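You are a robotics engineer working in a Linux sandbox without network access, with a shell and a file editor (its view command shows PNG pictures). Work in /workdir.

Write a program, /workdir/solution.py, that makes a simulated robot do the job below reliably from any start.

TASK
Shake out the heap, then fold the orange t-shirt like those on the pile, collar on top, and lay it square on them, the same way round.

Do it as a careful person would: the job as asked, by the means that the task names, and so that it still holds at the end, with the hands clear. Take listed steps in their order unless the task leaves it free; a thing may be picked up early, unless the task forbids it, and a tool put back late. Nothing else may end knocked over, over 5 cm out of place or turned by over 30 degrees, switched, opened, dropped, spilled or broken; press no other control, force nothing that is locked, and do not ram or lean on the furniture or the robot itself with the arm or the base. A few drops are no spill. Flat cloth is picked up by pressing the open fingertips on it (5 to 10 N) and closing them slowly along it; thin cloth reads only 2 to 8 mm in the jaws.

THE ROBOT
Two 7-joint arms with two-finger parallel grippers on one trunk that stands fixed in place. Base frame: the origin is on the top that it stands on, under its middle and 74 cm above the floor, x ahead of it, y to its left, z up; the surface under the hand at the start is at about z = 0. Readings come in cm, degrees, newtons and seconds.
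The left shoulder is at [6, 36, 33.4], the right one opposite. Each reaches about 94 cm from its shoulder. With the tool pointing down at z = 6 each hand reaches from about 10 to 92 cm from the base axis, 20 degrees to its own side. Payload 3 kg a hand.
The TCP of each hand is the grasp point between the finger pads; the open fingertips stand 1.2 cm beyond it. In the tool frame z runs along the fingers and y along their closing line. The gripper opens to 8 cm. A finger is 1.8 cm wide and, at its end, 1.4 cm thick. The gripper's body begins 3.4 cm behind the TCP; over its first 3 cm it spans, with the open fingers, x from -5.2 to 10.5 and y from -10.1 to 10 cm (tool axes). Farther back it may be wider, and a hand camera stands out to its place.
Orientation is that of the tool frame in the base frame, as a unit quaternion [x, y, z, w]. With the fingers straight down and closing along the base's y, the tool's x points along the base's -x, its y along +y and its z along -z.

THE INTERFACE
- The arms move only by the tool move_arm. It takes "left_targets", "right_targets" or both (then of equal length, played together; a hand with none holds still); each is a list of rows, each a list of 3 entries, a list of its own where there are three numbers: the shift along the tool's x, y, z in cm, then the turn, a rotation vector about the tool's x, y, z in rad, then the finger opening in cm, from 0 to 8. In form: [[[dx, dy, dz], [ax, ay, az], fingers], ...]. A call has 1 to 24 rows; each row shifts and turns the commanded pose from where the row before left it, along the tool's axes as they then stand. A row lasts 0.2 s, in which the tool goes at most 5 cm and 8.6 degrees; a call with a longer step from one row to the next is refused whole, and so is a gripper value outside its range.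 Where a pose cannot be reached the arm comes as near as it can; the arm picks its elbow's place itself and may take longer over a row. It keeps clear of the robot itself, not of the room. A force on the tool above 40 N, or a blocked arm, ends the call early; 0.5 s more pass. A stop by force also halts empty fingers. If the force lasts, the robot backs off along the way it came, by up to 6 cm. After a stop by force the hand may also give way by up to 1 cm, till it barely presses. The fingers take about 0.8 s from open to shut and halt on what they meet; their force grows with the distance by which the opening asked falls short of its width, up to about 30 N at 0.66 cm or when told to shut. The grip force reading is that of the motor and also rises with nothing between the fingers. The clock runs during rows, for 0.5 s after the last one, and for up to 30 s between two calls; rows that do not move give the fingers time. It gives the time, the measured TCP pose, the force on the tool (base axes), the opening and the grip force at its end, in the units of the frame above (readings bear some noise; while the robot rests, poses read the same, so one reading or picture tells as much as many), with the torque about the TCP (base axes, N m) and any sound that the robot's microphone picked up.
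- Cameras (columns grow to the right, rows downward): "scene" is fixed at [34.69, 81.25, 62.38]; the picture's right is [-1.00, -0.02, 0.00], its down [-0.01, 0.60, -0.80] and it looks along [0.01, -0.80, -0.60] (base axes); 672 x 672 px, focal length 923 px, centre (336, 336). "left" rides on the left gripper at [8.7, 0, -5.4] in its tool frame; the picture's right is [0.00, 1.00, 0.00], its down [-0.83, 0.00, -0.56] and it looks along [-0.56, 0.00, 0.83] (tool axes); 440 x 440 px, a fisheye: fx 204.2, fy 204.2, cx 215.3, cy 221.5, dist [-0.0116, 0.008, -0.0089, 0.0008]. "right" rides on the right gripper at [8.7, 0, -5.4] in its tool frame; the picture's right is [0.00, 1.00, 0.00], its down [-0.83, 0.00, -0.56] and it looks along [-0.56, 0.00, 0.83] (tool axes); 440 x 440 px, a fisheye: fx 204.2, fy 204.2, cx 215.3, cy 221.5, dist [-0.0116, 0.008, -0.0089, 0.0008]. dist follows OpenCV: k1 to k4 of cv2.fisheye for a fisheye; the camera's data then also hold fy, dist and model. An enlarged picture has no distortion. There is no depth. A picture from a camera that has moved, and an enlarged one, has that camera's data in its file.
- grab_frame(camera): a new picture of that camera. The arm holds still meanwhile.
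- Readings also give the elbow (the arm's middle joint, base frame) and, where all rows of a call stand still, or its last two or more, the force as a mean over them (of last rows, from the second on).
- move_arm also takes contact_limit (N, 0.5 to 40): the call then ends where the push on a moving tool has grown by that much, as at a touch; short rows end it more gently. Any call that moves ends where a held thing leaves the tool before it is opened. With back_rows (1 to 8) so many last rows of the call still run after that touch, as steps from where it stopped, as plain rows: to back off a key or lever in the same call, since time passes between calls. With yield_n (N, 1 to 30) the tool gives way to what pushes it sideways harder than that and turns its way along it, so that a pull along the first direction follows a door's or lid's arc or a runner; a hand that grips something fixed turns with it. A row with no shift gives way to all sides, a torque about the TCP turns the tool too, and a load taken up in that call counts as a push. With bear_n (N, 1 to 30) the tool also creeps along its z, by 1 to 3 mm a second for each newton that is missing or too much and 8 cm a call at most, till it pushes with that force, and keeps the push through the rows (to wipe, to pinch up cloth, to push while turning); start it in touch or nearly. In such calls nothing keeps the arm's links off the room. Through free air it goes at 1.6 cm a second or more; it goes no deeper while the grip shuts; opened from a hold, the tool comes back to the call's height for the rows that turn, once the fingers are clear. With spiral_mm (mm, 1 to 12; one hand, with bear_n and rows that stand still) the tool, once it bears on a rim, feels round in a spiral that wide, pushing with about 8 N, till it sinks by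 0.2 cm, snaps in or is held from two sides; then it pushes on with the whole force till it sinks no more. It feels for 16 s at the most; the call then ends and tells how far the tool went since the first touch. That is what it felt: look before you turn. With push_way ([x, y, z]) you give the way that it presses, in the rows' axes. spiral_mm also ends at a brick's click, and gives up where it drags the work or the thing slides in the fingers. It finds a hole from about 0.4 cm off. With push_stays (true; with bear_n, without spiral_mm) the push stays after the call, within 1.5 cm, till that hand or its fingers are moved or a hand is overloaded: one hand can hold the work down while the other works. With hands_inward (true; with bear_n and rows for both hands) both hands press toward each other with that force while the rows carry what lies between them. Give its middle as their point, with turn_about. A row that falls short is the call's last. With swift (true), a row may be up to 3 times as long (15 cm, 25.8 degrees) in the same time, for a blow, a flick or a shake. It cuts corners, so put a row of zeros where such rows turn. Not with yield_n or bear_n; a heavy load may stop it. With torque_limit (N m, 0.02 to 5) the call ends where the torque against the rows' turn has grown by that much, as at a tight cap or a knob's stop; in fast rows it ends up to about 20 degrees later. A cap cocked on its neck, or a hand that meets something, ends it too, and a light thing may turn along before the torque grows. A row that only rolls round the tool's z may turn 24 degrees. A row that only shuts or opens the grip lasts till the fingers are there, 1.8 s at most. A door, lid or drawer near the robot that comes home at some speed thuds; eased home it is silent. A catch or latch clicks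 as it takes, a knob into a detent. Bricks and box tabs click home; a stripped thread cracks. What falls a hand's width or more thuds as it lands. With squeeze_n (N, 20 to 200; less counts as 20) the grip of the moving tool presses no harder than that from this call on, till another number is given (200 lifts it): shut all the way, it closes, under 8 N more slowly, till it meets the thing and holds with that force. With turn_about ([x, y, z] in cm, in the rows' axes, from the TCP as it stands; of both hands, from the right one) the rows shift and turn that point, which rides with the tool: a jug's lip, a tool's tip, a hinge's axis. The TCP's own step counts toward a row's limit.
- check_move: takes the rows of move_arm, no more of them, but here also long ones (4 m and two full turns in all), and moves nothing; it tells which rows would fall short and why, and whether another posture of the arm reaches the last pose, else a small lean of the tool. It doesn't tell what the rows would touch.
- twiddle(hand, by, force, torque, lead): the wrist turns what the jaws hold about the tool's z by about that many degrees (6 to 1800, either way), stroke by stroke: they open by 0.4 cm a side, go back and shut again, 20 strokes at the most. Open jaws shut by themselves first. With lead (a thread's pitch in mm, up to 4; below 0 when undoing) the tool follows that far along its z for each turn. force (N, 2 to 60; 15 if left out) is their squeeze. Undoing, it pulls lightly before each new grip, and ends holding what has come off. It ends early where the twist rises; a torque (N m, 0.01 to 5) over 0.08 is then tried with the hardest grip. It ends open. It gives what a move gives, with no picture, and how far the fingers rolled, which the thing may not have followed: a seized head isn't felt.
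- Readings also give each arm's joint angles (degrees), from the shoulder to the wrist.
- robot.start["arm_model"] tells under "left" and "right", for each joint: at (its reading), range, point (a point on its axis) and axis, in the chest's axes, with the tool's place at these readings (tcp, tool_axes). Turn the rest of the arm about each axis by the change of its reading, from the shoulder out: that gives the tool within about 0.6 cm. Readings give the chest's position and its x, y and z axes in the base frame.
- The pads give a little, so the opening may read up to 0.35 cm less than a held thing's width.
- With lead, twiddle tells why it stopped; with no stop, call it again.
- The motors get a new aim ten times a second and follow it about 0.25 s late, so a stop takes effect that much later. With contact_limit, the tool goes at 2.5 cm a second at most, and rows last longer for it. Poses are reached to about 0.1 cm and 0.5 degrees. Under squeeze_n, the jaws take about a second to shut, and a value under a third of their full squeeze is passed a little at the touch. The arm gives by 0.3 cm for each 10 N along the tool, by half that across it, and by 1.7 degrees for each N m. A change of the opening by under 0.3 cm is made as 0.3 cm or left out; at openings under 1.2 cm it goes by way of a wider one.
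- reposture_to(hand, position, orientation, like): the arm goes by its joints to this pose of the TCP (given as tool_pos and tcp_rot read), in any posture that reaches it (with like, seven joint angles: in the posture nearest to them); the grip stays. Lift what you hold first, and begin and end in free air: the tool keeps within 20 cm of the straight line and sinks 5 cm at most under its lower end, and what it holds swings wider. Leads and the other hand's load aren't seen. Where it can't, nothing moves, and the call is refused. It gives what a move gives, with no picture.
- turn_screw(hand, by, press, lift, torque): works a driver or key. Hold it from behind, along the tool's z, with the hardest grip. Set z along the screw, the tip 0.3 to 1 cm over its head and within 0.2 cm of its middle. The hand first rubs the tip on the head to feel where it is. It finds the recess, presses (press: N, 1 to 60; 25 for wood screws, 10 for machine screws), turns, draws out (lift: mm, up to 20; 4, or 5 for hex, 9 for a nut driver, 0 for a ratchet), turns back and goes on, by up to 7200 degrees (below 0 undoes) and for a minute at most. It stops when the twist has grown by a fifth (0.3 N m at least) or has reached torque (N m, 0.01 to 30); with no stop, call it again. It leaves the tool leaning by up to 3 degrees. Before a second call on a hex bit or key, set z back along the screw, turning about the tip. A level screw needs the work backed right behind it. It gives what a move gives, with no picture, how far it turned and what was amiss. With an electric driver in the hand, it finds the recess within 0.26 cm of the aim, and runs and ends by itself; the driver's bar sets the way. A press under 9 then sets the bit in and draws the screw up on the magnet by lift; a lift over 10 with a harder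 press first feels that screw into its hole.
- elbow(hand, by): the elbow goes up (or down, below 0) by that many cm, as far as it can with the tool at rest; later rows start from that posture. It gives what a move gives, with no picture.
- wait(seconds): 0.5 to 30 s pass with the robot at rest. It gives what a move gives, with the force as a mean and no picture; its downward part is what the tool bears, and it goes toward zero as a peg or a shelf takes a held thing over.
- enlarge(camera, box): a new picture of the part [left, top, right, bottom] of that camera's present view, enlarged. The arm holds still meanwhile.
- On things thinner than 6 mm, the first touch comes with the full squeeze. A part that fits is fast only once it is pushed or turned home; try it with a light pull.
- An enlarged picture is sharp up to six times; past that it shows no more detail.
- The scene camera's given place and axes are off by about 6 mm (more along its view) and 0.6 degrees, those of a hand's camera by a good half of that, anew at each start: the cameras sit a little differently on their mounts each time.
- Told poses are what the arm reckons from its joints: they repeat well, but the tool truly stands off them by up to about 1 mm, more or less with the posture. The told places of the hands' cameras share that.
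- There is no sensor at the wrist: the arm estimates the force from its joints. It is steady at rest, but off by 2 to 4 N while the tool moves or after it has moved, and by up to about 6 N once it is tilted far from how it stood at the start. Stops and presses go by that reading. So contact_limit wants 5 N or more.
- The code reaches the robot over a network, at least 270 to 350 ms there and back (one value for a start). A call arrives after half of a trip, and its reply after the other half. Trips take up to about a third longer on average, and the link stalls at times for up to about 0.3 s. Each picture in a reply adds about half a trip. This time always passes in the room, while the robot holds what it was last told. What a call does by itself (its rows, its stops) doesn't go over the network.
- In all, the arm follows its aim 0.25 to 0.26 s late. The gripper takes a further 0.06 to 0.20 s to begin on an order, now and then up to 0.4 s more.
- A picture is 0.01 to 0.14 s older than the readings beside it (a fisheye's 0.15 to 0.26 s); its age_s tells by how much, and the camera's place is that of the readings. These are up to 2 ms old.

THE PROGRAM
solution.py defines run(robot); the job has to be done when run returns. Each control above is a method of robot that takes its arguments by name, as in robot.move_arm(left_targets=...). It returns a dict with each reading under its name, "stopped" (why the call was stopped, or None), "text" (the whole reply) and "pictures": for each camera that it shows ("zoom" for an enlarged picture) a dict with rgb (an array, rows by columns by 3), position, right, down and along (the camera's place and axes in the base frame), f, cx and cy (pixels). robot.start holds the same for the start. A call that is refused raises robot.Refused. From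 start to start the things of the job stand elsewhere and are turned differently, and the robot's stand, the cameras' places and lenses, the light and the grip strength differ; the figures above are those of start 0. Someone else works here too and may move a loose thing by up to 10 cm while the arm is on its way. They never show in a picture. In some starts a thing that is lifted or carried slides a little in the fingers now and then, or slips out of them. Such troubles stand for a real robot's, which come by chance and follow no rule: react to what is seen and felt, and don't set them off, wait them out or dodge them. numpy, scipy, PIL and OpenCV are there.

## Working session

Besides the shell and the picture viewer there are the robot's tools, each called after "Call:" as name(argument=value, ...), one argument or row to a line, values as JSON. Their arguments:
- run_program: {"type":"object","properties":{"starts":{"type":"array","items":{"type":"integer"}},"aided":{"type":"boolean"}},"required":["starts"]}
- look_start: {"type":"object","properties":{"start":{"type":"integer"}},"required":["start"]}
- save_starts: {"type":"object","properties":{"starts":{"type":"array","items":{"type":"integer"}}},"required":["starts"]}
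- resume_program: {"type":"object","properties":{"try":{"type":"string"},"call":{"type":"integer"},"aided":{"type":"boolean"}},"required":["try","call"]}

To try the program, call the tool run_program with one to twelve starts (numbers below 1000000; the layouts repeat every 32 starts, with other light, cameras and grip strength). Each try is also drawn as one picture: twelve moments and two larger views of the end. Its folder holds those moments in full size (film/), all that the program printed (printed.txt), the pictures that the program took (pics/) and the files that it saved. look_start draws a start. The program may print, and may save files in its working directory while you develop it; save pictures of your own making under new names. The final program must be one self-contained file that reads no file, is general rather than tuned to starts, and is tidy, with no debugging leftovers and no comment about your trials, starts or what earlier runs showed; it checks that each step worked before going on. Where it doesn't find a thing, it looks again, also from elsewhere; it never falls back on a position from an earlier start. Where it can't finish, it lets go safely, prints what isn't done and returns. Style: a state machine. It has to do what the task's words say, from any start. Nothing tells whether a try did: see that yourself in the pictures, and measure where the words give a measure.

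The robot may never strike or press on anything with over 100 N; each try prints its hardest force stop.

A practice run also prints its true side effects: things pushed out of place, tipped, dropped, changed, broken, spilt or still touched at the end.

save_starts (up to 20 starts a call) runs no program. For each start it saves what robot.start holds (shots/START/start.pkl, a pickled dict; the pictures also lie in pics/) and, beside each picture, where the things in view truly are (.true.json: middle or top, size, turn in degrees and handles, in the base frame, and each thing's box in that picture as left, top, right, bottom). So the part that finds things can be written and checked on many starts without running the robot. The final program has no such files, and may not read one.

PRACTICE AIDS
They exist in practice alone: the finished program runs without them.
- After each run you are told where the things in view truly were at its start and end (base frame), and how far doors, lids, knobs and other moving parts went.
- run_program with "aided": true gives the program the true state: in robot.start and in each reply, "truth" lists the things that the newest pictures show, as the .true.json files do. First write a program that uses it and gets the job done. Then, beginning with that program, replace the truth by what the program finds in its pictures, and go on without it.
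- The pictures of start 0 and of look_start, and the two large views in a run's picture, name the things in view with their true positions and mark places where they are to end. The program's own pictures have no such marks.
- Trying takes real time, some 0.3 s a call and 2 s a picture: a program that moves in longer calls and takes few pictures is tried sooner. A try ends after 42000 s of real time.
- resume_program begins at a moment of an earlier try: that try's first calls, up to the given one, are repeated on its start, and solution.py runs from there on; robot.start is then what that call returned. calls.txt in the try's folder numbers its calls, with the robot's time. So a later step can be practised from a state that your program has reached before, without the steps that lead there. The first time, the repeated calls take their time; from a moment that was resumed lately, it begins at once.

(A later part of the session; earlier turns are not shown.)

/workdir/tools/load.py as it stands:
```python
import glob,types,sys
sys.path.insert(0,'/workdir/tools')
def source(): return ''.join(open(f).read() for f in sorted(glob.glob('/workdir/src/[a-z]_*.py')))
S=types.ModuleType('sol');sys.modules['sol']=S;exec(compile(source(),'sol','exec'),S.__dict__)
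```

```bash
cd /workdir && cat src/a_base.py src/c_motion.py
```

```text
"""Shake out the orange t-shirt, fold it, and lay it on the pile of folded shirts.

Lengths are in cm, angles in degrees, places in the robot's base frame.
"""
from contextlib import suppress
from dataclasses import dataclass, field, replace
from functools import reduce
from itertools import permutations, product, takewhile

import cv2
import numpy as np
from scipy import ndimage
from scipy.spatial.distance import cdist
from scipy.spatial.transform import Rotation

HANDS = ("left", "right")
SIDE = {"left": 1, "right": -1}
OTHER = {"left": "right", "right": "left"}

# The shirt lying flat: distances from its middle line, and down from the collar's points.
SHIRT_LENGTH = 43.0
SHIRT_HALF_WIDTH = 15.6
SHIRT_AREA = 1400.0
SLEEVE_SPAN = 48.0
CUFF_DOWN, CUFF_ASIDE = 13.5, 22.2
ARMPIT_DOWN = 21.0
SUN_DOWN = 12.4         # the yellow sun of the print, seen from above on the folded shirt's arched front

PILE_HEIGHT = 4.2
POT_HEIGHT = 10.0
RAILING_HEIGHT = 33.0


class Trouble(Exception):
    """A step did not work out; the shirt has to be looked at again."""


class FellShort(Trouble):
    """An arm could not reach a pose on its way; nothing was touched."""


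def vec(*values):
    return np.array(values, float)


def unit(v):
    return np.asarray(v, float) / (np.linalg.norm(v, axis=-1, keepdims=True) + 1e-9)


def square_to(way, v):
    """The part of v that is at right angles to this unit vector."""
    return v - way * np.sum(v * way, -1, keepdims=True)


def heading(angle):
    return vec(np.cos(np.radians(angle)), np.sin(np.radians(angle)))


def bearing(v):
    return np.degrees(np.arctan2(v[1], v[0]))


def left_of(v):
    return vec(-v[1], v[0])


def leftward(v):
    """This direction or its opposite, whichever points to the robot's left."""
    return v if v[1] >= 0 else -v


def wrapped(angle, period=360.0):
    return (angle + period / 2) % period - period / 2


def at(xy, z):
    return vec(xy[0], xy[1], z)


# ---------------------------------------------------------------- moving

UPPER_ARM, FOREARM = 32.7, 39.3
FOREARM_KINK = 12.0     # between the forearm's own axis and the line from elbow to wrist
WRIST_BEHIND_TCP = 20.7
WRIST_OFFSET = 8.8
# The gripper, its camera and the wrist as balls in the tool frame: x, y, z, radius. The first four lie on its axis.
HAND_BALLS = np.array(
    [(0, 0, 0, -2), (0, 0, -6.9, 3.3), (0, 0, -14, 5.2), (0, 0, -WRIST_BEHIND_TCP, 5.5), (0, 0, -25, 5)]
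    + [(0, y, -6.9, 3.3) for y in (-7, -3.5, 3.5, 7)]
    + [(0, y, z, 1.2) for y in (-9.1, 9.1) for z in (-4.7, -9.2)]
    + [(8.5, 0, -5.6, 2.2), (9.7, 0, -4.8, 1.3), (5, 0, -8, 1.8), (5, 0, -13.5, 4.4)]
    + [(-3.1, 0, -5.6, 2.2), (-4.7, 0, -3.9, 0.5)], float)
# The forearm as balls: share of the way from its end to the elbow, offset toward the other arm, radius.
FOREARM_BALLS = np.array([(1, 0, 7), (0.65, 0, 6), (0.33, 5, 5), (0, 8, 5.2), (0, 0, 6)])
BALL_RADII = np.r_[HAND_BALLS[:, 3], FOREARM_BALLS[:, 2]]
# How far apart the balls of the two arms have to stay. The robot itself keeps each forearm's end off the other hand.
BALLS_APART = BALL_RADII[:, None] + BALL_RADII + 1.0
BALLS_APART[-1, :4] = BALLS_APART[:4, -1] = 17.0
# The ways the wrist may lean away from upright, in degrees toward x and toward y.
LEANS = np.array([(a, b) for a in range(-55, 56, 5) for b in range(-55, 56, 5) if np.hypot(a, b) <= 56], float)
LEAN_CHANGE_COSTS = (cdist(LEANS, LEANS) / 9) ** 2
IMPOSSIBLE = 1000.0


def tilt(lean):
    return Rotation.from_rotvec(np.asarray(lean) @ [[0, 1, 0], [-1, 0, 0]], degrees=True).as_matrix()


def upright(yaw):
    """Tool axes for fingers pointing down; at yaw 0 they close along y, the camera toward the robot."""
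    c, s = heading(yaw)
    return np.array([[-c, -s, 0], [-s, c, 0], [0, 0, -1]])


def attitude(yaw, lean):
    return tilt(lean) @ upright(yaw)


TILTS = tilt(LEANS)


def lean_allowance(axes, gap):
    """The shift that lets leaning jaws start as high as upright ones, and press their way down to the same place."""
    drop = float(np.abs(axes[2]) @ [0.9, gap / 2 + 1.4, 1.2]) - 1.2
    up = -axes[:, 2]
    return at(up[:2] * (1.2 + (0.55 + drop) / up[2]), drop)


def arm_balls(hand, place, axes, offset, to_elbow):
    """The centres of an arm's balls. offset points from the wrist to the forearm's end, to_elbow on from there."""
    fingers = axes[..., 2]
    end = place - WRIST_BEHIND_TCP * fingers + WRIST_OFFSET * offset
    ways = np.stack([FOREARM * to_elbow, SIDE[hand] * np.cross(offset, fingers)], -2)
    return np.concatenate([place + HAND_BALLS[:, :3] @ np.swapaxes(axes, -1, -2),
                           end[..., None, :] + FOREARM_BALLS[:, :2] @ ways], -2)


class Linkage:
    """An arm's seven joints, after the robot's own model of it."""
    WEIGHTS = 0.005 * vec(1, 1, 3, 1, 1, 1, 1)

    def __init__(self, start, hand):
        model, chest_axes = start["arm_model"][hand], np.array(start["chest axes"])
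        self.hand = hand
        self.start_joints, self.limits = np.array(model["at"]), np.array(model["range"]).T
        self.points = start["chest position"] + np.array([*model["point"], model["tcp"]]) @ chest_axes
        self.spindles = np.array(model["axis"]) @ chest_axes
        self.tool = (np.array(model["tool_axes"]) @ chest_axes).T

    def pose(self, joints):
        """A point on each joint's axis followed by the TCP, the ways of those axes, and the tool's axes."""
        points, spindles, tool = self.points.copy(), self.spindles.copy(), self.tool
        for k, angle in enumerate(joints - self.start_joints):
            turn = Rotation.from_rotvec(angle * spindles[k], degrees=True).as_matrix()
            points[k:] = points[k] + (points[k:] - points[k]) @ turn.T
            spindles[k:], tool = spindles[k:] @ turn.T, turn @ tool
        return points, spindles, tool

    def balls(self, joints):
        (*_, elbow, end, _, wrist, place), _, tool = self.pose(joints)
        return arm_balls(self.hand, place, tool, unit(square_to(tool[:, 2], end - wrist)), unit(elbow - end))

    def nearest(self, wish, now):
        """The joint angles nearest to wish that leave the tool where it is now; now itself if none are found."""
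        (*_, place), _, tool = self.pose(now)
        joints = wish
        for _ in range(20):
            points, spindles, axes = self.pose(joints)
            errors = np.r_[place - points[-1], 20 * Rotation.from_matrix(tool @ axes.T).as_rotvec()]
            slopes = np.radians(np.c_[np.cross(spindles, points[-1] - points[:-1]), 20 * spindles]).T
            step = np.linalg.lstsq(np.r_[slopes, np.diag(self.WEIGHTS)], np.r_[errors, self.WEIGHTS * (wish - joints)],
                                   rcond=None)[0]
            joints = np.clip(joints + step / max(1, np.abs(step).max() / 15), *self.limits)
        return joints if np.linalg.norm(errors) < 0.3 else now

    def untwisted(self, now):
        """The posture for the same tool pose with the rolls of upper arm and forearm taken out: the elbow is up."""
        joints = now
        for _ in range(2):
            swing, lift, upper_roll, elbow, fore_roll, bend, tool_roll = joints
            joints = self.nearest(vec(wrapped(swing + upper_roll), lift * heading(upper_roll)[0], 0, elbow, 0,
                                      max(bend * heading(fore_roll)[0], 25), tool_roll + fore_roll), now)
        return joints


@dataclass
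class Aim:
    """Where a hand is to be. It leans as asked if there is room.

    With exact, it is about to pinch: its fingertips are to meet the cloth where those of upright jaws would.
    drift then shifts it while it closes, so that one finger moves less than the other.
    """
    place: np.ndarray
    yaw: float
    gap: float
    lean: tuple = (0.0, 0.0)
    exact: bool = False
    drift: np.ndarray = field(default_factory=lambda: np.zeros(2))

    def to(self, place, **changes):
        return replace(self, place=np.asarray(place, float), **{"exact": False, **changes})

    def part_way(self, goal, share):
        return replace(goal, place=self.place + share * (goal.place - self.place),
                       yaw=self.yaw + share * (goal.yaw - self.yaw),
                       gap=self.gap + share * (goal.gap - self.gap),
                       exact=goal.exact and (self.exact or share == 1))


@dataclass
class Room:
    """What the hands have to keep clear of. Until they are seen, the bounds lie close."""
    shoulders: dict
    wall: float = 48.0
    left: float = 52.0
    right: float = -58.0
    pile: Box = None
    pots: list = field(default_factory=list)

    def clearance(self, points):
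        x, y, z = np.moveaxis(points, -1, 0)
        gaps = [self.wall - x, y - self.right, np.maximum(self.left - y, z - RAILING_HEIGHT),
                np.hypot(x, y) - 5.5]
        gaps += [np.maximum(np.hypot(x - s[0], y - s[1]), z - s[2]) - 10.0 for s in self.shoulders.values()]
        gaps += [np.maximum(np.hypot(x - p[0], y - p[1]) - 6.5, z - POT_HEIGHT) for p in self.pots]
        if self.pile:
            beyond = np.abs(self.pile.local(points)) - vec(self.pile.length, self.pile.width) / 2
            gaps.append(np.maximum(np.maximum(beyond[..., 0], beyond[..., 1]) - 1.0, z - PILE_HEIGHT))
        return reduce(np.minimum, gaps)

    def arm(self, hand, place, axes):
        """For one or many attitudes of a hand, with the elbow up: the centres of the arm's balls,
        how far the arm is stretched, and how far the wrist is bent down."""
        shoulder, fingers = self.shoulders[hand], axes[..., 2]
        wrist = place - WRIST_BEHIND_TCP * fingers
        offset = homeward = unit(square_to(fingers, shoulder - wrist))
        for _ in range(2):
            end = wrist + WRIST_OFFSET * offset
            stretch = np.linalg.norm(end - shoulder, axis=-1, keepdims=True)
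            out = (end - shoulder) / stretch
            up = unit(square_to(out, vec(0, 0, 1)))
            dip = np.arccos(np.clip((FOREARM ** 2 + stretch ** 2 - UPPER_ARM ** 2) / (2 * FOREARM * stretch), -1, 1))
            to_elbow, along = (np.sin(a) * up - np.cos(a) * out for a in (dip, dip + np.radians(FOREARM_KINK)))
            slant = square_to(fingers, along)
            bend = np.sum(slant * homeward, -1, keepdims=True)
            offset = unit(slant + (np.abs(bend) - bend + 0.1) * homeward)
        return (arm_balls(hand, place, axes, offset, to_elbow), stretch[..., 0],
                np.degrees(np.arctan2(bend[..., 0], -np.sum(along * fingers, -1))))

    def strain(self, hand, step, other_axes=None):
        """For each lean of a hand, how bad it is at this step: too close to things, or near the arm's limits.

        While the other hand's axes are not settled, this one only goes half the way to make room for it.
        """
        aim, other, settled = step[hand], step[OTHER[hand]], other_axes is not None
        axes = TILTS @ upright(aim.yaw)
        balls, stretch, bend = self.arm(hand, aim.place, axes)
        other_balls = self.arm(OTHER[hand], other.place, other_axes if settled else attitude(other.yaw, other.lean))[0]
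        apart = cdist(balls.reshape(-1, 3), other_balls).reshape(len(LEANS), *BALLS_APART.shape)
        apart = (apart - BALLS_APART).min((1, 2))
        # A pinching hand sinks a little more, but the table's height is known well.
        height = (balls[..., 2] - BALL_RADII).min(1)
        height = 4 * (height - 1.2) if aim.exact else height - 0.4
        room = np.minimum((self.clearance(balls) - BALL_RADII).min(1), height)
        room = np.minimum(room, apart) if settled else room
        wrist = aim.place - WRIST_BEHIND_TCP * axes[..., 2]
        out = (wrist - self.shoulders[hand])[:, :2]
        # The last joint's angle is read off the forearm's end as the tool sees it; the yaw tells the whole turns.
        rough = aim.yaw - bearing(out.T)
        twist = SIDE[hand] * (rough + wrapped(bearing(np.einsum("nij,ni->jn", axes, balls[:, -1] - wrist)) - rough))
        slope = np.degrees(np.abs(np.arcsin(axes[:, 2, 1]) - np.arcsin(attitude(aim.yaw, aim.lean)[2, 1])))

        def over(value, limit, scale):
            return (np.maximum(value - limit, 0) / scale) ** 2

        astray = np.linalg.norm(LEANS - aim.lean, axis=1)
        cost = over(slope, 0, 3.0) + over(astray, 6, 6.0) if aim.exact else over(-bend, -10, 2.5)
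        cost += ((astray / 20) ** 2 + over(-room, -1.6, 0.4) + over(-apart, -1.6, 6.0)
                 + over(-stretch, -28, 2.0) + over(stretch, 66.5, 0.8) + over(-np.linalg.norm(out, axis=1), -24, 2.5)
                 + over(-bend, -28, 10.0) + over(np.abs(twist + 45), 130, 8.0))
        return cost + IMPOSSIBLE * ((room < 0.3) | (stretch < 22.5) | (stretch > 70.3) | (np.abs(twist + 45) > 158))

    def effort(self, steps):
        """How hard these steps would be, the hands leaning as suits them best."""
        totals = []
        for step in steps:
            axes, costs = {}, {}
            for hand in ("left", "right", "left"):
                cost = self.strain(hand, step, axes.get(OTHER[hand]))
                costs[hand], axes[hand] = cost.min(), attitude(step[hand].yaw, LEANS[cost.argmin()])
            totals.append(sum(costs.values()))
            if totals[-1] >= IMPOSSIBLE:
                break
        return max(totals) + 0.3 * np.mean(totals)


def smoothest_leans(costs, first_lean):
    """The run of leans with the least cost and change, and the worst cost on the way."""
    total = costs[0] + (np.linalg.norm(LEANS - first_lean, axis=1) / 9) ** 2
    came_from = []
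    for cost in costs[1:]:
        options = LEAN_CHANGE_COSTS + total
        came_from.append(options.argmin(1))
        total = options[np.arange(len(LEANS)), came_from[-1]] + cost
    chosen = [total.argmin()]
    for back in reversed(came_from):
        chosen.insert(0, back[chosen[0]])
    return LEANS[chosen], max(cost[k] for cost, k in zip(costs, chosen))


class Arms:
    """Moves both hands along steps given in the base frame, and takes their pictures."""

    def __init__(self, robot):
        self.robot = robot
        self.readings = start = robot.start
        self.linkages = {h: Linkage(start, h) for h in HANDS}
        self.room = Room({h: self.linkages[h].points[1] for h in HANDS})
        self.aims = {h: Aim(self.place(h), 0.0, 8.0) for h in HANDS}
        self.adopt_readings()
        self.mounts = {h: self.in_tool_frame(h, start["pictures"][h]) for h in HANDS}

    def place(self, hand):
        return np.array(self.readings[f"{hand}_tool_pos"])

    def axes(self, hand):
        return Rotation.from_quat(self.readings[f"{hand}_tcp_rot"]).as_matrix()

    def gap(self, hand):
        return self.readings[f"{hand}_finger_gap"]

    def joints(self, hand):
        return np.array(self.readings[f"{hand}_joint angles"])

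    def lean(self, hand):
        up = -self.axes(hand)[:, 2]
        return unit(up[:2]) * np.degrees(np.arccos(np.clip(up[2], -1, 1)))

    def adopt_readings(self):
        """Takes the measured poses as the present aims."""
        for hand, aim in self.aims.items():
            turn = attitude(aim.yaw, self.lean(hand)).T @ self.axes(hand)
            self.aims[hand] = aim.to(self.place(hand), yaw=aim.yaw - bearing(turn[:, 0]))

    def in_tool_frame(self, hand, picture):
        mount = {key: value for key, value in picture.items() if key != "rgb"}
        mount["position"] = self.axes(hand).T @ (picture["position"] - self.place(hand))
        mount.update({key: self.axes(hand).T @ picture[key] for key in ("right", "down", "along")})
        return mount

    def camera(self, hand):
        camera = dict(self.mounts[hand])
        camera.update({key: self.axes(hand) @ camera[key] for key in ("position", "right", "down", "along")})
        camera["position"] = camera["position"] + self.place(hand)
        return camera

    def picture(self, hand, places=None):
        """The hand camera's whole picture, or an enlargement that holds these places."""
        if places is not None:
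            u, v = project(self.camera(hand), places)
            half = max(np.ptp(u), np.ptp(v)) / 2 + 4
            column, row = (u.min() + u.max()) / 2, (v.min() + v.max()) / 2
            box = np.round([column - half, row - half, column + half, row + half]).astype(int)
            if box.min() >= 0 and box.max() <= 440 and half < 150:
                return self.robot.enlarge(camera=hand, box=box.tolist())["pictures"]["zoom"]
        return self.robot.grab_frame(camera=hand)["pictures"][hand]

    def track(self, steps, speed):
        """Cuts the steps into rows. A step may give a number of rows under "rows"."""
        last, rows = dict(self.aims), []
        for step in steps:
            goal = {hand: step.get(hand, last[hand]) for hand in HANDS}
            need = max(max(np.linalg.norm(goal[h].place - last[h].place) / speed,
                           abs(goal[h].yaw - last[h].yaw) / max(2 * speed, 12)) for h in HANDS)
            count = max(step.get("rows", 1), int(np.ceil(need - 1e-6)))
            rows += [{h: last[h].part_way(goal[h], (k + 1) / count) for h in HANDS} for k in range(count)]
            last = goal
        return rows

    def leans_for(self, hand, rows, other_axes):
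        """One hand's tool axes for each row, and the worst cost on the way."""
        costs = [self.room.strain(hand, row, other_axes and other_axes[k]) for k, row in enumerate(rows)]
        # A hand that starts in a tight spot must still be able to leave it.
        for row, cost in zip(rows, costs):
            if cost.min() < IMPOSSIBLE or np.linalg.norm(row[hand].place - self.place(hand)) > 6:
                break
            cost -= IMPOSSIBLE
        leans, worst = smoothest_leans(costs, self.lean(hand))
        return [attitude(row[hand].yaw, lean) for row, lean in zip(rows, leans)], worst

    def plan(self, rows, hands):
        """Tool axes for each row of the moving hands, so that they keep clear of the room and each other."""
        for order in permutations(hands):
            axes, worst = {h: [self.axes(h)] * len(rows) for h in HANDS if h not in hands}, {}
            for hand in order + order[:-1]:
                axes[hand], worst[hand] = self.leans_for(hand, rows, axes.get(OTHER[hand]))
            if max(worst.values()) < IMPOSSIBLE:
                return axes
        raise Trouble(f"the {max(worst, key=worst.get)} hand has no room for its next move")

    def poses_for(self, rows, axes, longest_turn):
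        """Each hand's present pose and those to come, as place, axes and aim. Rows that turn too far are split."""
        poses = {hand: [(self.place(hand), self.axes(hand), self.aims[hand])] for hand in axes}
        for k, row in enumerate(rows):
            turns = {h: Rotation.from_matrix(poses[h][-1][1].T @ axes[h][k]).as_rotvec() for h in axes}
            parts = max(1, int(np.ceil(np.degrees(max(map(np.linalg.norm, turns.values()))) / longest_turn)))
            for hand, run in poses.items():
                aim, (place, start_axes, _) = row[hand], run[-1]
                if aim.exact:
                    aim = aim.to(aim.place + lean_allowance(axes[hand][k], aim.gap))
                run += [(place + share * (aim.place - place),
                         start_axes @ Rotation.from_rotvec(share * turns[hand]).as_matrix(), aim)
                        for share in np.arange(1, parts + 1) / parts]
        return poses

    def move(self, steps, speed=4.6, keep_lean=False, mind_elbows=False, **options):
        """Goes through the steps, each a dict of hand to Aim; speed is in cm a row."""
        hands = [hand for hand in HANDS if any(hand in step for step in steps)]
        rows = self.track(steps, speed)
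        axes = {h: [self.axes(h)] * len(rows) for h in hands} if keep_lean else self.plan(rows, hands)
        poses = self.poses_for(rows, {h: axes[h] for h in hands}, 25.0 if "swift" in options else 8.4)
        while len(poses[hands[0]]) > 1:
            # A twisted arm may swing its elbow out wide, so it goes in short stages and is set right on the way.
            stage = 3 if mind_elbows and max(map(self.twist, hands)) > 25 else 24
            self.send({hand: run[:stage + 1] for hand, run in poses.items()}, options)
            poses = {hand: run[stage:] for hand, run in poses.items()}
            if mind_elbows:
                self.raise_elbows()

    def send(self, poses, options):
        """One call of the robot, which takes each hand from the first of its poses through the others."""
        targets = {f"{hand}_targets": [
            [(axes.T @ (next_place - place)).tolist(), Rotation.from_matrix(axes.T @ next_axes).as_rotvec().tolist(),
             float(aim.gap)] for (place, axes, _), (next_place, next_axes, aim) in zip(run, run[1:])]
            for hand, run in poses.items()}
        try:
            self.readings = self.robot.move_arm(**targets, **options)
            reason = self.readings["stopped"]
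        except self.robot.Refused as refusal:
            reason = str(refusal)
        self.aims.update({hand: run[-1][2] for hand, run in poses.items()})
        short = max(np.linalg.norm(self.place(hand) - run[-1][0]) for hand, run in poses.items())
        if reason or short > 1.5 or "bear_n" in options:
            self.adopt_readings()
        if reason:
            raise Trouble(reason)
        if short > 2.5 and "bear_n" not in options:
            raise FellShort("a hand did not get to its place")

    def twist(self, hand):
        """How far an arm's shoulder or forearm is turned from the posture with the elbow up."""
        now = self.joints(hand)
        return np.abs((self.linkages[hand].untwisted(now) - now) * [1, 0, 1, 0, 0.3, 0, 0]).max()

    def has_room_to_turn(self, hand, goal):
        """Whether the arm can go to these joint angles without its hand straying or anything coming close."""
        way = np.array([self.linkages[hand].balls(joints) for joints in np.linspace(self.joints(hand), goal, 9)])
        other = self.linkages[OTHER[hand]].balls(self.joints(OTHER[hand]))
        apart = (np.linalg.norm(way[:, :, None] - other, axis=-1) - BALLS_APART).min(-1)
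        room = np.minimum(np.minimum(self.room.clearance(way), way[..., 2]) - BALL_RADII, apart + 2)
        tcp, elbow = way[:, 0], way[:, len(HAND_BALLS)]
        sinks = tcp[:, 2].min() < min(tcp[0, 2] - 0.5, 12) or elbow[-1, 2] < elbow[0, 2] - 1
        strays = np.linalg.norm(tcp - tcp[0], axis=1).max() > (8 if self.gap(hand) > 1.5 else 1.5)
        return (room > np.minimum(room[0] - 0.3, 2.0)).all() and not sinks and not strays

    def raise_elbows(self):
        """Brings arms that have wandered into twisted postures back, in several turns where room is short."""
        for hand in HANDS * 3:
            if self.twist(hand) < 14:
                continue
            linkage, now = self.linkages[hand], self.joints(hand)
            best = linkage.untwisted(now)
            goals = [linkage.nearest(now + share * (best - now), now) for share in (1, 0.6, 0.3)]
            goals = [goal for goal in goals if np.abs(goal - now).max() > 8 and self.has_room_to_turn(hand, goal)]
            if goals:
                with suppress(self.robot.Refused):
                    self.readings = self.robot.reposture_to(
                        hand=hand, position=self.place(hand).tolist(), orientation=self.readings[f"{hand}_tcp_rot"],
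                        like=goals[0].tolist())

    def pinch(self, grips, force=7.0):
        """Comes down open on the cloth, presses, and closes along it. Gives the thickness in each pair of jaws."""
        self.move([{**{h: grip.to(grip.place + [0, 0, height], exact=height < 2) for h, grip in grips.items()},
                    "rows": rows} for height, rows in ((4.5, 1), (1.4, 1), (0, 2))])
        # What an arm reads while it still hovers counts toward the press without being one, and so does a lean.
        ups = {hand: -self.axes(hand)[:, 2] for hand in grips}
        force = max(float((force + np.clip(up @ self.readings[f"{hand}_contact_force"] - 1, 0, 2.5)) / up[2])
                    for hand, up in ups.items())
        self.move([{**{h: self.aims[h].to(self.place(h)) for h in grips}, "rows": 7}], keep_lean=True, bear_n=force)
        pressed = {h: self.aims[h] for h in grips}
        closing = [{**{h: aim.to(aim.place + at(share * grips[h].drift, rise), gap=aim.gap * (1 - share))
                       for h, aim in pressed.items()}, "rows": rows}
                   for share, rise, rows in ((0.7, 0, 4), (1, 0.5, 2))]
        try:
            self.move([{**pressed, "rows": 2}, *closing], keep_lean=True, bear_n=force)
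        except Trouble:
            if max(self.gap(hand) for hand in grips) > 1.3:
                raise
        return {hand: self.gap(hand) for hand in grips}
```

```bash
cd /workdir && cat src/b_vision.py; ls runs tools
```

```text
# ---------------------------------------------------------------- seeing

def project(camera, points):
    """Pixel columns and rows of base-frame points; far outside where they can't be seen."""
    rays = np.asarray(points, float) - camera["position"]
    x, y, z = (rays @ np.asarray(camera[axis]) for axis in ("right", "down", "along"))
    if camera.get("model") == "fisheye":
        radius = np.hypot(x, y) + 1e-9
        angle = np.arctan2(radius, z)
        bent = angle * np.polyval([*camera["dist"][::-1], 1.0], angle ** 2) / radius
        u, v, unseen = camera["f"] * bent * x, camera["fy"] * bent * y, angle > 1.05
    else:
        depth = np.maximum(z, 1e-6)
        u, v, unseen = camera["f"] * x / depth, camera["f"] * y / depth, z <= 0
    return np.where(unseen, -1e3, u + camera["cx"]), np.where(unseen, -1e3, v + camera["cy"])


class PlanView:
    """A picture redrawn as seen from straight above, true for things at one height.

    Rows run along x, columns along y. Colours are judged against the bare table's.
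    """
    SCALE = 6.0

    def __init__(self, picture, height, box, table_colour=None):
        x0, x1, y0, y1 = box
        self.origin = vec(x0, y0)
        self.xs = np.arange(x0, x1, 1 / self.SCALE)
        self.ys = np.arange(y0, y1, 1 / self.SCALE)
        x, y = np.meshgrid(self.xs, self.ys, indexing="ij")
        u, v = project(picture, np.stack([x, y, np.full_like(x, height)], -1))
        rows, columns = picture["rgb"].shape[:2]
        self.seen = (u >= 0) & (v >= 0) & (u <= columns - 1) & (v <= rows - 1)
        self.rgb = cv2.remap(np.ascontiguousarray(picture["rgb"]), u.astype("f4"), v.astype("f4"),
                             cv2.INTER_LINEAR, borderMode=cv2.BORDER_REPLICATE)
        smooth = cv2.GaussianBlur(self.rgb.astype("f4"), (0, 0), 1.0) + 2
        self.table_colour = np.median(smooth[self.seen], 0) if table_colour is None else table_colour
        self.red, self.green, self.blue = np.moveaxis(np.log(smooth / self.table_colour), -1, 0)

    def orange(self):
        return self.seen & (self.red - self.green > 0.42)

    def yellow(self):
        return self.seen & (self.green - self.blue > 0.55) & (self.red - self.green < 0.42)

    def teal(self):
        return self.seen & (self.green - (self.red + self.blue) / 2 > 0.085) & (self.red < self.green - 0.06)

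    def places(self, mask):
        return self.origin + np.argwhere(mask) / self.SCALE

    def pixels(self, places):
        return (np.asarray(places) - self.origin) * self.SCALE

    def blobs(self, mask, least_area):
        """The connected patches of a mask, largest first, without holes or specks."""
        disc = cv2.getStructuringElement(cv2.MORPH_ELLIPSE, (3, 3))
        mask = cv2.morphologyEx(mask.astype("u1"), cv2.MORPH_OPEN, disc)
        mask = cv2.morphologyEx(mask, cv2.MORPH_CLOSE, disc, iterations=2)
        contours, _ = cv2.findContours(mask, cv2.RETR_EXTERNAL, cv2.CHAIN_APPROX_NONE)
        shapes = [Shape(self, contour) for contour in contours
                  if cv2.contourArea(contour) > least_area * self.SCALE ** 2]
        return sorted(shapes, key=lambda shape: -shape.area)


class Shape:
    """A patch in a plan view, with its outline running anticlockwise in even steps."""
    STEP = 0.25

    def __init__(self, view, contour):
        self.view = view
        self.mask = cv2.drawContours(np.zeros(view.seen.shape, "u1"), [contour], 0, 1, -1) > 0
        self.points = view.places(self.mask)
        self.area = len(self.points) / view.SCALE ** 2
        self.centre = self.points.mean(0)
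        line = view.origin + contour[:, 0, ::-1] / view.SCALE
        if cv2.contourArea(line.astype("f4"), oriented=True) < 0:
            line = line[::-1]
        line = ndimage.gaussian_filter1d(line, 1.5, axis=0, mode="wrap")
        line = np.vstack([line, line[:1]])
        run = np.r_[0, np.cumsum(np.linalg.norm(np.diff(line, axis=0), axis=1))]
        even = np.arange(0, run[-1], self.STEP)
        self.outline = np.stack([np.interp(even, run, line[:, k]) for k in (0, 1)], 1)
        inside, outside = ndimage.distance_transform_edt(self.mask), ndimage.distance_transform_edt(~self.mask)
        self.depths = (inside - outside - np.where(self.mask, 0.5, -0.5)) / view.SCALE

    def depth(self, places):
        """How far inside the outline the places lie (below 0: outside)."""
        pixels = self.view.pixels(places)
        return ndimage.map_coordinates(self.depths, np.atleast_2d(pixels).T, order=1, mode="nearest")

    def along(self, distance):
        """For each outline point, the point that far on along the outline."""
        return np.roll(self.outline, -round(distance / self.STEP), axis=0)

    def turning(self, reach):
        """How sharply the outline bends at each point, judged over that reach; convex is above 0."""
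        before, after = self.outline - self.along(-reach), self.along(reach) - self.outline
        cross = before[:, 0] * after[:, 1] - before[:, 1] * after[:, 0]
        return np.degrees(np.arctan2(cross, (before * after).sum(1)))

    def corners(self, reach=3.0, least_turn=45.0):
        """Indices of the outline's convex corners."""
        turning = self.turning(reach)
        peak = ndimage.maximum_filter1d(turning, 2 * round(reach / self.STEP) + 1, mode="wrap")
        return np.flatnonzero((turning >= peak) & (turning > least_turn))

    def inward(self, corner, reach=6.0):
        """The way from a corner into the cloth behind it."""
        return unit(self.points[np.linalg.norm(self.points - corner, axis=1) < reach].mean(0) - corner)

    def farthest(self, way):
        return self.outline[np.argmax(self.outline @ way)]


@dataclass
class Box:
    """A folded shirt's footprint; forward points to its collar."""
    centre: np.ndarray
    forward: np.ndarray
    length: float
    width: float

    def place(self, ahead, aside):
        return self.centre + ahead * self.forward + aside * left_of(self.forward)

    def local(self, places):
        return (np.asarray(places)[..., :2] - self.centre) @ np.stack([self.forward, left_of(self.forward)], 1)

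    def excess(self, places):
        """How far the farthest of these places lies outside the box."""
        return float(np.max(np.abs(self.local(places)) - vec(self.length, self.width) / 2))

    def covers(self, place):
        return self.excess(place) < 0

    def corners(self):
        return np.array([self.place(a * self.length / 2, b * self.width / 2) for a in (1, -1) for b in (1, -1)])


def box_around(shape, forward):
    """The box round a folded shirt, squared up with its two long sides."""
    forward = unit(forward)
    for _ in range(3):
        axes = np.stack([forward, left_of(forward)], 1)
        ahead, aside = ((shape.outline - shape.centre) @ axes).T
        middle = np.abs(ahead - (ahead.max() + ahead.min()) / 2) < 0.33 * np.ptp(ahead)
        sides = [np.polyfit(ahead[middle & half], aside[middle & half], 1) for half in (aside > 0, aside < 0)]
        (slope_left, left), (slope_right, right) = sides
        forward = unit(forward + (slope_left + slope_right) / 2 * left_of(forward))
    core = np.abs(aside - (left + right) / 2) < 0.4 * (left - right)
    front, back = ahead.max(), np.median(ahead[core & (ahead < 0)])
    centre = shape.centre + axes @ [(front + back) / 2, (left + right) / 2]
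    return Box(centre, axes[:, 0], front - back, left - right)


def find_pile(view):
    """The top shirt of the pile. Its collar is at the end where the shoulders cut the corners off."""
    shapes = view.blobs(view.teal(), 250)
    if not shapes:
        return None
    shape = shapes[0]
    _, (a, b), angle = cv2.minAreaRect(shape.outline.astype("f4"))
    axis = heading(angle if a > b else angle + 90)
    ahead = shape.points @ axis
    if np.sum(ahead > ahead.max() - 1.5) > np.sum(ahead < ahead.min() + 1.5):
        axis = -axis
    box = box_around(shape, axis)
    return box if shape.area > 0.85 * box.length * box.width else None


def table_end(view, axis, way):
    """Where the blue top gives way to wall or floor, going along a base axis (way: 1 or -1)."""
    things = ndimage.binary_dilation(view.orange() | view.teal() | (view.green < -0.9), iterations=4)
    pallor = np.ma.array(2 * (view.red - view.blue) + view.green, mask=things | ~view.seen)
    profile = np.ma.median(pallor, axis=1 - axis).filled(np.nan)[::way]
    places = (view.xs, view.ys)[axis][::way]
    step = np.nan_to_num(profile[10:] - profile[:-10])
    if step.max() < 0.35:
        return None
    first = np.argmax(step > 0.35)
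    near = profile[first:first + 22]
    return float(places[first + np.argmax(near > (near[0] + np.nanmedian(near[-6:])) / 2)])


@dataclass
class Hem:
    """A straight, square end as wide as the shirt. up points from it into the shirt."""
    middle: np.ndarray
    up: np.ndarray
    width: float
    error: float = 0.0


def find_hem(shape):
    """The end of the outline that faces the wall and looks most like the hem, if any does."""
    outline, hems = shape.outline, []
    for (i, j), covered in product(permutations(shape.corners(3.0, 40), 2), (False, True)):
        edge = np.roll(outline, -i, axis=0)[:(j - i) % len(outline) + 1]
        if not 24 < np.linalg.norm(edge[-1] - edge[0]) < 35 or len(edge) * Shape.STEP > 40:
            continue
        core = edge[10:-10]
        middle = core.mean(0)
        way = np.linalg.svd(core - middle, full_matrices=False)[2][0]
        way = way * np.sign(way @ (edge[-1] - edge[0]))
        axes = np.stack([way, left_of(way)], 1)
        # At the nearer corner, the rest of the shirt may cover all but a short piece of the side.
        runs = [np.arange(6, 15) if covered and nearer else np.arange(10, 30) for nearer in (way[0] > 0, way[0] < 0)]
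        sides = [(outline[k % len(outline)] - middle) @ axes for k in (i - runs[0], j + runs[1])]
        if any(side[-1, 1] < 0.7 * Shape.STEP * run[-1] for side, run in zip(sides, runs)):
            continue
        low, high = (np.median(side[:, 0]) for side in sides)
        ends = middle + np.outer([low, high], way)
        error = (np.abs((core - middle) @ axes[:, 1]).max() + sum(np.ptp(side[:, 0]) for side in sides) / 2
                 + abs(high - low - 2 * SHIRT_HALF_WIDTH) / 2 + np.maximum(-shape.depth(ends) - 0.8, 0).sum() + covered)
        hems.append(Hem(ends.mean(0), axes[:, 1], high - low, error))
    return min((hem for hem in hems if hem.error < 5.2 and hem.up[0] < -0.5), key=lambda hem: hem.error, default=None)


@dataclass
class Spread:
    """The shirt lying straight: the middle between its collar's points, and the way to its hem."""
    top: np.ndarray
    down: np.ndarray
    length: float = SHIRT_LENGTH
    collar_shows: bool = False

    def place(self, down, aside):
        return self.top + np.multiply.outer(down, self.down) + np.multiply.outer(aside, left_of(self.down))

    def local(self, places):
        return ((np.asarray(places) - self.top) @ np.stack([self.down, left_of(self.down)], 1)).T


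def find_collar(shape, down):
    """The middle between the collar's two points: a shallow notch at the top end, between sloping shoulders."""
    hull = cv2.convexHull(shape.outline.astype("f4"))[:, 0].astype(float)
    notches = []
    for a, b in zip(hull, np.roll(hull, -1, axis=0)):
        middle, inward = (a + b) / 2, left_of(unit(b - a))
        notch = -shape.depth(middle)[0]
        shoulders = -shape.depth([middle + 8 * way * unit(b - a) for way in (1, -1)])
        if 6.5 < np.linalg.norm(b - a) < 11.5 and inward @ down > 0.9 and 0.25 < notch < 1.8 and shoulders.min() > 0.7:
            notches.append((notch, middle))
    return max(notches, key=lambda found: found[0])[1] if notches else None


def fit_spread(shape, guess, offset=0.0):
    """Finds the collar, and aims the middle line from there between the sides at the far end.

    offset tells how far the middle between the sides lies to the left of the shirt's own middle.
    """
    collar = find_collar(shape, guess.down)
    down, aside = guess.local(shape.points)
    top = collar
    if collar is None:
        top = guess.place(down.min(), 0 if guess.collar_shows else aside[down < down.min() + 3].mean())
    lower = np.abs(down - down.max() + 6.5) < 3
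    end = guess.place(down[lower].mean(), aside[lower].mean() - offset)
    spread = Spread(top, unit(end - top), collar_shows=guess.collar_shows or collar is not None)
    down, aside = spread.local(shape.outline)
    return replace(spread, length=float(np.median(down[down > down.max() - 3])))


def with_print(shape):
    """The shirt with the white of its print, which leaves a bay in the outline where it reaches an edge."""
    hull = cv2.convexHull(np.argwhere(shape.mask)[:, ::-1].astype("i4"))
    within = cv2.fillConvexPoly(np.zeros(shape.mask.shape, "u1"), hull, 1) > 0
    return shape.view.blobs(shape.mask | (within & (shape.view.green > 0.3)), 0)[0]


def find_sun(shape):
    """The middle of the print's yellow sun, if the shirt shows its front."""
    points = shape.view.places(shape.view.yellow() & ndimage.binary_erosion(shape.mask, iterations=4))
    return np.median(points, 0) if len(points) > 1.5 * PlanView.SCALE ** 2 else None


def far_ends(shape):
    """The two points of the outline that lie farthest apart, the left one first."""
    hull = cv2.convexHull(shape.outline.astype("f4"))[:, 0].astype(float)
    apart = np.linalg.norm(hull[:, None] - hull[None], axis=2)
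    ends = hull[list(np.unravel_index(apart.argmax(), apart.shape))]
    return ends[np.argsort(-ends[:, 1])]


def next_ends(shape):
    """For a shirt that was laid out askew: the corner that hung lowest, and the held end farther from it."""
    turning = shape.turning(3.0)
    lowest = shape.outline[np.argmax(0.08 * turning + shape.outline[:, 0])]
    held = max((shape.farthest(vec(-0.8, side)) for side in (1, -1)), key=lambda end: np.linalg.norm(end - lowest))
    return np.array(sorted([lowest, held], key=lambda end: -end[1]))


def flaps(shape):
    """Sharp corners that stand out of the outline, as cuffs do, best first.

    Each comes with the way along its straighter edge and the way from that edge into the cloth.
    """
    sharpness = np.minimum(shape.turning(2.0), shape.turning(4.0))
    found = []
    for index in shape.corners(2.0, 35):
        corner = shape.outline[index]
        edges = []
        for way in (1, -1):
            run = shape.outline[(index + way * np.arange(2, 28)) % len(shape.outline)]
            along = unit(run[-1] - run[0])
            edges.append((np.abs((run - run[0]) @ left_of(along)).max(), along, way * left_of(along)))
        _, along, inward = min(edges, key=lambda edge: edge[0])
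        found.append((sharpness[index] + 3 * np.linalg.norm(corner - shape.centre), corner, along, inward))
    return [flap[1:] for flap in sorted(found, key=lambda flap: -flap[0])]

runs:
002_start1
004_start0
005_start0
006_start0
007_start0
007_start16
007_start29
007_start6
008_start1
008_start10
008_start11
008_start12
008_start13
008_start2
008_start3
008_start4
008_start5
008_start7
008_start8
008_start9
009_start0
010_start0
011_start0
011_start14
011_start15
011_start16
011_start17
011_start18
011_start19
011_start20
011_start21
011_start6
012_start22
012_start23
012_start24
012_start25
012_start26
012_start27
012_start28
012_start29
012_start30
012_start31
013_start0
013_start1
013_start14
013_start16
013_start17
013_start19
013_start22
013_start27
013_start3
013_start4
013_start6
013_start7
014_start22
015_start22
016_start22
017_start22
018_start22
019_start22
020_start22
021_start32
021_start35
021_start38
021_start39
021_start41
021_start43
021_start46
021_start48
021_start50
021_start54
021_start61
021_start62
022_start107
022_start139
022_start171
022_start203
022_start235
022_start267
022_start299
022_start75
023_start320
023_start323
023_start327
023_start329
023_start330
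023_start331
023_start334
023_start336
023_start338
023_start342
023_start349
023_start350
024_start3
025_start352
025_start353
025_start355
025_start359
025_start361
025_start362
025_start363
025_start366
025_start368
025_start374
025_start381
025_start382
026_start384
026_start386
026_start387
026_start389
026_start391
026_start393
026_start394
026_start395
026_start398
026_start400
026_start406
026_start413
027_start416
027_start417
027_start419
027_start420
027_start424
027_start425
027_start426
027_start428
027_start433
027_start435
027_start437
027_start445
028_start448
028_start450
028_start451
028_start452
028_start455
028_start457
028_start458
028_start460
028_start462
028_start467
028_start470
028_start477
029_start480
029_start483
029_start484
029_start490
029_start491
029_start492
029_start496
029_start497
029_start498
029_start502
029_start509
029_start510
030_start512
030_start513
030_start514
030_start515
030_start516
030_start517
030_start518
030_start519
030_start520
030_start521
030_start522
030_start523
031_start524
031_start525
031_start526
031_start527
031_start528
031_start529
031_start530
031_start533
031_start534
031_start541
031_start542
031_start555
032_start556
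032_start557
032_start558
032_start559
032_start560
032_start561
032_start562
032_start563
032_start564
032_start565
032_start566
032_start567
033_start568
033_start569
033_start570
033_start571
033_start572
033_start573
033_start574
033_start575
033_start576
033_start577
033_start578
033_start579
034_start580
034_start581
034_start582
034_start583
034_start584
034_start585
034_start586
034_start587
034_start588
034_start589
034_start590
034_start591

tools:
__pycache__
armlog.py
att.py
build.py
chain.py
chk2.py
corner.py
data.py
dev.py
fin2.py
final.py
fk.py
geo.py
hooks.py
lay.py
lay2.py
layouts.py
load.py
mock.py
mockall.sh
mont.py
near.py
op.pkl
op.py
piles.txt
pinches.py
pk3.py
press.py
raw.py
replan.py
rows.py
seq.py
show.py
sub.py
t_check.py
t_corners.py
t_edges.py
t_inspect.py
t_joint.py
t_joint2.py
t_lump.py
t_neck.py
t_survey.py
t_untwist.py
tops.py
touch.py
v_op.py
x_base.py
x_pinch.py
x_scene.py
x_self.py
x_spike.py
x_stack.py
x_var.py
```

```bash
cd /workdir && ls runs/034_start585 runs/034_start585/pics runs/034_start585/film runs/031_start524 | head -120; tail -25 runs/034_start585/calls.txt | cut -c1-260; cat tools/fin2.py; cat tools/chk2.py; cat tools/t_check.py
```

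```text
runs/031_start524:
calls.txt
film
film.png
log.txt
notes.txt
pics
pics.pkl
printed.txt
solution.py
state0.pkl
state110.pkl
state19.pkl
state24.pkl
state34.pkl
state40.pkl
state57.pkl
state6.pkl
state60.pkl
state68.pkl
state72.pkl
state79.pkl
state82.pkl
state89.pkl
state9.pkl
state99.pkl

runs/034_start585:
calls.txt
film
film.png
pics
printed.txt
solution.py

runs/034_start585/film:
00_0s.png
01_19s.png
02_41s.png
03_64s.png
04_82s.png
05_104s.png
06_132s.png
07_159s.png
08_190s.png
09_226s.png
10_281s.png
11_324s.png

runs/034_start585/pics:
000_left.json
000_left.png
000_right.json
000_right.png
000_scene.json
000_scene.png
006_left.json
006_left.png
007_right.json
007_right.png
008_right.json
008_right.png
011_left.json
011_left.png
012_zoom.json
012_zoom.png
031_left.json
031_left.png
032_zoom.json
032_zoom.png
053_left.json
053_left.png
054_zoom.json
054_zoom.png
077_left.json
077_left.png
078_zoom.json
078_zoom.png
094_left.json
094_left.png
096_zoom.json
096_zoom.png
108_left.json
108_left.png
109_zoom.json
109_zoom.png
125_left.json
125_left.png
126_zoom.json
126_zoom.png
138_right.json
138_right.png
140_left.json
140_left.png
141_zoom.json
141_zoom.png
160_right.json
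160_right.png
161_zoom.json
161_zoom.png
162_right.json
162_right.png
163_zoom.json
163_zoom.png
164_right.json
164_right.png
165_zoom.json
165_zoom.png
108 268.3 s grab_frame
109 271.6 s move_arm
110 272.1 s grab_frame
111 272.7 s enlarge
112 281.2 s move_arm
113 283.1 s reposture_to
114 285.1 s move_arm
115 287.4 s move_arm
116 290.4 s move_arm
117 291.5 s move_arm
118 297.0 s move_arm
119 299.0 s reposture_to
120 303.7 s move_arm
121 306.2 s move_arm
122 307.7 s move_arm
123 309.6 s reposture_to
124 311.1 s reposture_to
125 316.5 s move_arm
126 318.5 s reposture_to
127 318.9 s grab_frame
128 319.6 s enlarge
129 321.0 s grab_frame
130 321.6 s enlarge
131 323.0 s grab_frame
132 323.6 s enlarge
# fin2.py RUN [starts] s= per= : last picture of final-build tries, from above, against the pile's true outline; edge measures
import sys,glob,json,numpy as np,cv2
sys.path.insert(0,'/workdir/tools')
from geo import project
from load import S
np.set_printoptions(precision=1,suppress=True,linewidth=200,sign=' ',floatmode='fixed')
opt=dict(a.split('=') for a in sys.argv[1:] if '=' in a); s=float(opt.get('s',12)); per=int(opt.get('per',4)); z=float(opt.get('z',5.4))
args=[a for a in sys.argv[1:] if '=' not in a]
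PILES={int(l.split()[0]):[float(x) for x in l.split()[1:]] for l in open('/workdir/tools/piles.txt')}
def load(f):
    p={k:(np.array(v) if isinstance(v,list) and k!='dist' else v) for k,v in json.load(open(f[:-3]+'json')).items()}
    p['rgb']=cv2.imread(f)[...,::-1].copy(); return p
ims=[]
for d in sorted(glob.glob(f'/workdir/runs/{args[0]}_start*'),key=lambda d:int(d.split('start')[1])):
    st=int(d.split('start')[1])
    if args[1:] and str(st) not in args[1:]: continue
    p=load(sorted(glob.glob(d+'/pics/*.png'))[-1]); x,y,yaw=PILES[st%32]
    c=np.array([x,y]); f=S.heading(yaw+90); l=S.left_of(f)
    u=16-np.arange(int(32*s))/s; v=15-np.arange(int(30*s))/s; U,V=np.meshgrid(u,v,indexing='ij')
    X=c+U[...,None]*f+V[...,None]*l
    uu,vv=project(p,np.dstack([X,np.full_like(U,z)])); im=cv2.remap(p['rgb'],uu.astype('f4'),vv.astype('f4'),cv2.INTER_LINEAR)
    col=S.PlanView(load(d+'/pics/000_right.png'),0,(22,48,-10,50)).table_colour
    view=S.PlanView(p,z,(x-20,x+20,y-18,y+18),col)
    sh=min(view.blobs(view.orange(),220),key=lambda q:np.linalg.norm(q.centre-c)); sh=S.with_print(sh)
    o=(sh.outline-c)@np.stack([f,l],1); box=S.box_around(sh,f)
    ext=np.array([o[:,0].max()-11.45,-o[:,0].min()-11.45,o[:,1].max()-9.45,-o[:,1].min()-9.45])
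    sun=S.find_sun(sh); k=S.find_collar(sh,-box.forward)
    print(st,'beyond pile box (collar,fold,left,right)',ext,'LxW %.1f %.1f'%(np.ptp(o[:,0]),np.ptp(o[:,1])),'box %.1f %.1f'%(box.length,box.width),'off',(box.centre-c)@np.stack([f,l],1),'turn %.1f'%S.wrapped(S.bearing(box.forward)-S.bearing(f)),'out %.1f'%box.excess(sh.outline),'collar',k is not None and round(box.local(k)[1],1))
    px=lambda a,b:(int((15-b)*s),int((16-a)*s))
    for g,cc in((0,(255,255,255)),(2.5,(140,140,140)),(-2.5,(140,140,140))):
        cv2.rectangle(im,px(11.45+g,9.45+g),px(-11.45-g,-9.45-g),cc,1)
    cv2.putText(im,str(st),(3,16),0,.6,(255,255,0),2); ims.append(im)
while len(ims)>per and len(ims)%per: ims.append(0*ims[0])
out=np.vstack([np.hstack(ims[i:i+per]) for i in range(0,len(ims),per)])
cv2.imwrite('/workdir/viz/a.png',out[...,::-1])
# chk2.py RUN [starts]: the check's measures for every look at the pile in final-build tries
import sys,glob,numpy as np,cv2
sys.path.insert(0,'/workdir/tools')
from seq import load
from geo import project
from load import S
np.set_printoptions(precision=1,suppress=True,linewidth=200,sign=' ',floatmode='fixed')
ims=[];s=11
for d in sorted(glob.glob(f'/workdir/runs/{sys.argv[1]}_start*')):
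    if sys.argv[2:] and d.split('start')[1] not in sys.argv[2:]: continue
    col=S.PlanView(load(d+'/pics/000_right.png'),0,(22,48,-10,50)).table_colour; pile=None; box=(2,75,-70,10)
    F=sorted(glob.glob(d+'/pics/*.png'))
    for k,f in enumerate(F):
        n=int(f.split('/')[-1][:3])
        if n<8: continue
        p=load(f)
        if 'right' in f[-9:]:
            q=S.find_pile(S.PlanView(p,4.0,box,col)); pile=q or pile
        if 'zoom' in f and 'right' in F[k-1][-9:] and pile:
            v=S.PlanView(p,5.2,box,col); sh=[b for b in v.blobs(v.orange(),220) if pile.covers(b.centre)]
            if not sh: continue
            shirt=S.with_print(sh[0]); laid=S.box_around(shirt,pile.forward)
            sizes=S.vec(laid.length-pile.length,laid.width-pile.width)-S.PILE_RIM; edges=np.abs(pile.local(laid.centre))+np.abs(sizes)/2
            show=max((laid.excess(q.outline) for q in shirt.view.blobs(shirt.view.teal(),10)),default=0); sun=S.find_sun(shirt); c=S.find_collar(shirt,-laid.forward)
            print(d[-3:],n,'LW %.1f %.1f'%(laid.length,laid.width),'sizes',sizes,'off',pile.local(laid.centre),'edges',edges,'teal %.1f'%show,'excess %.1f'%laid.excess(shirt.outline),'turn %.1f'%S.wrapped(S.bearing(laid.forward)-S.bearing(pile.forward)),'sun',sun is not None and laid.local(sun)-[laid.length/2-S.SUN_DOWN,0],'collar',c is not None and round(laid.local(c)[1],1))
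            u=16-np.arange(int(32*s))/s; w=15-np.arange(int(30*s))/s; U,V=np.meshgrid(u,w,indexing='ij')
            X=pile.centre+U[...,None]*pile.forward+V[...,None]*S.left_of(pile.forward)
            uu,vv=project(p,np.dstack([X,np.full_like(U,5.4)])); im=cv2.remap(p['rgb'],uu.astype('f4'),vv.astype('f4'),cv2.INTER_LINEAR)
            px=lambda a,b:(int((15-b)*s),int((16-a)*s))
            for g,cc in((0,(255,255,255)),(2.5,(140,140,140)),(-2.5,(140,140,140))):
                cv2.rectangle(im,px(11+g,9+g),px(-11-g,-9-g),cc,1)
            cv2.putText(im,f'{d[-3:]}@{n}',(3,16),0,.6,(255,255,0),2); ims.append(im)
per=4
while len(ims)>per and len(ims)%per: ims.append(0*ims[0])
cv2.imwrite('/workdir/viz/a.png',np.vstack([np.hstack(ims[i:i+per]) for i in range(0,len(ims),per)])[...,::-1])
# t_check.py RUN.. : the final check's measures, with the present source
import sys,glob,pickle,numpy as np
sys.path.insert(0,'/workdir/tools')
from replan import job_at,S
for run in sys.argv[1:]:
  for d in sorted(glob.glob(f'/workdir/runs/{run}_start*')):
    P=pickle.load(open(d+'/pics.pkl','rb')); calls=sorted(int(f.split('state')[1][:-4]) for f in glob.glob(d+'/state*.pkl'))
    for p in P:
        if p['tag']!='check' or not p['zoom']: continue
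        job,st=job_at(d.split('/')[-1],max(c for c in calls if c<p['call'])); pile=job.room.pile
        shirt=S.with_print(job.orange_things(p['cam'],p,S.PILE_HEIGHT+1.0)[0]); laid=S.box_around(shirt,pile.forward)
        sizes=S.vec(laid.length-pile.length,laid.width-pile.width)-S.PILE_RIM; edges=np.abs(pile.local(laid.centre))+np.abs(sizes)/2
        show=max((laid.excess(q.outline) for q in shirt.view.blobs(shirt.view.teal(),10)),default=0); sun=S.find_sun(shirt); c=S.find_collar(shirt,-laid.forward)
        t=[t for t in p['truth'] or [] if t['name'].startswith('orange')]
        print(d[-7:],p['call'],'LW %.1f %.1f'%(laid.length,laid.width),'sizes',sizes,'off',pile.local(laid.centre),'edges',edges,'teal %.1f'%show,'excess %.1f'%laid.excess(shirt.outline),'turn %.1f'%S.wrapped(S.bearing(laid.forward)-S.bearing(pile.forward)),'sun',sun is not None and laid.local(sun)-[laid.length/2-S.SUN_DOWN,0],'collar',c is not None and round(laid.local(c)[1],1),'top',t and t[0]['top_z'])
```

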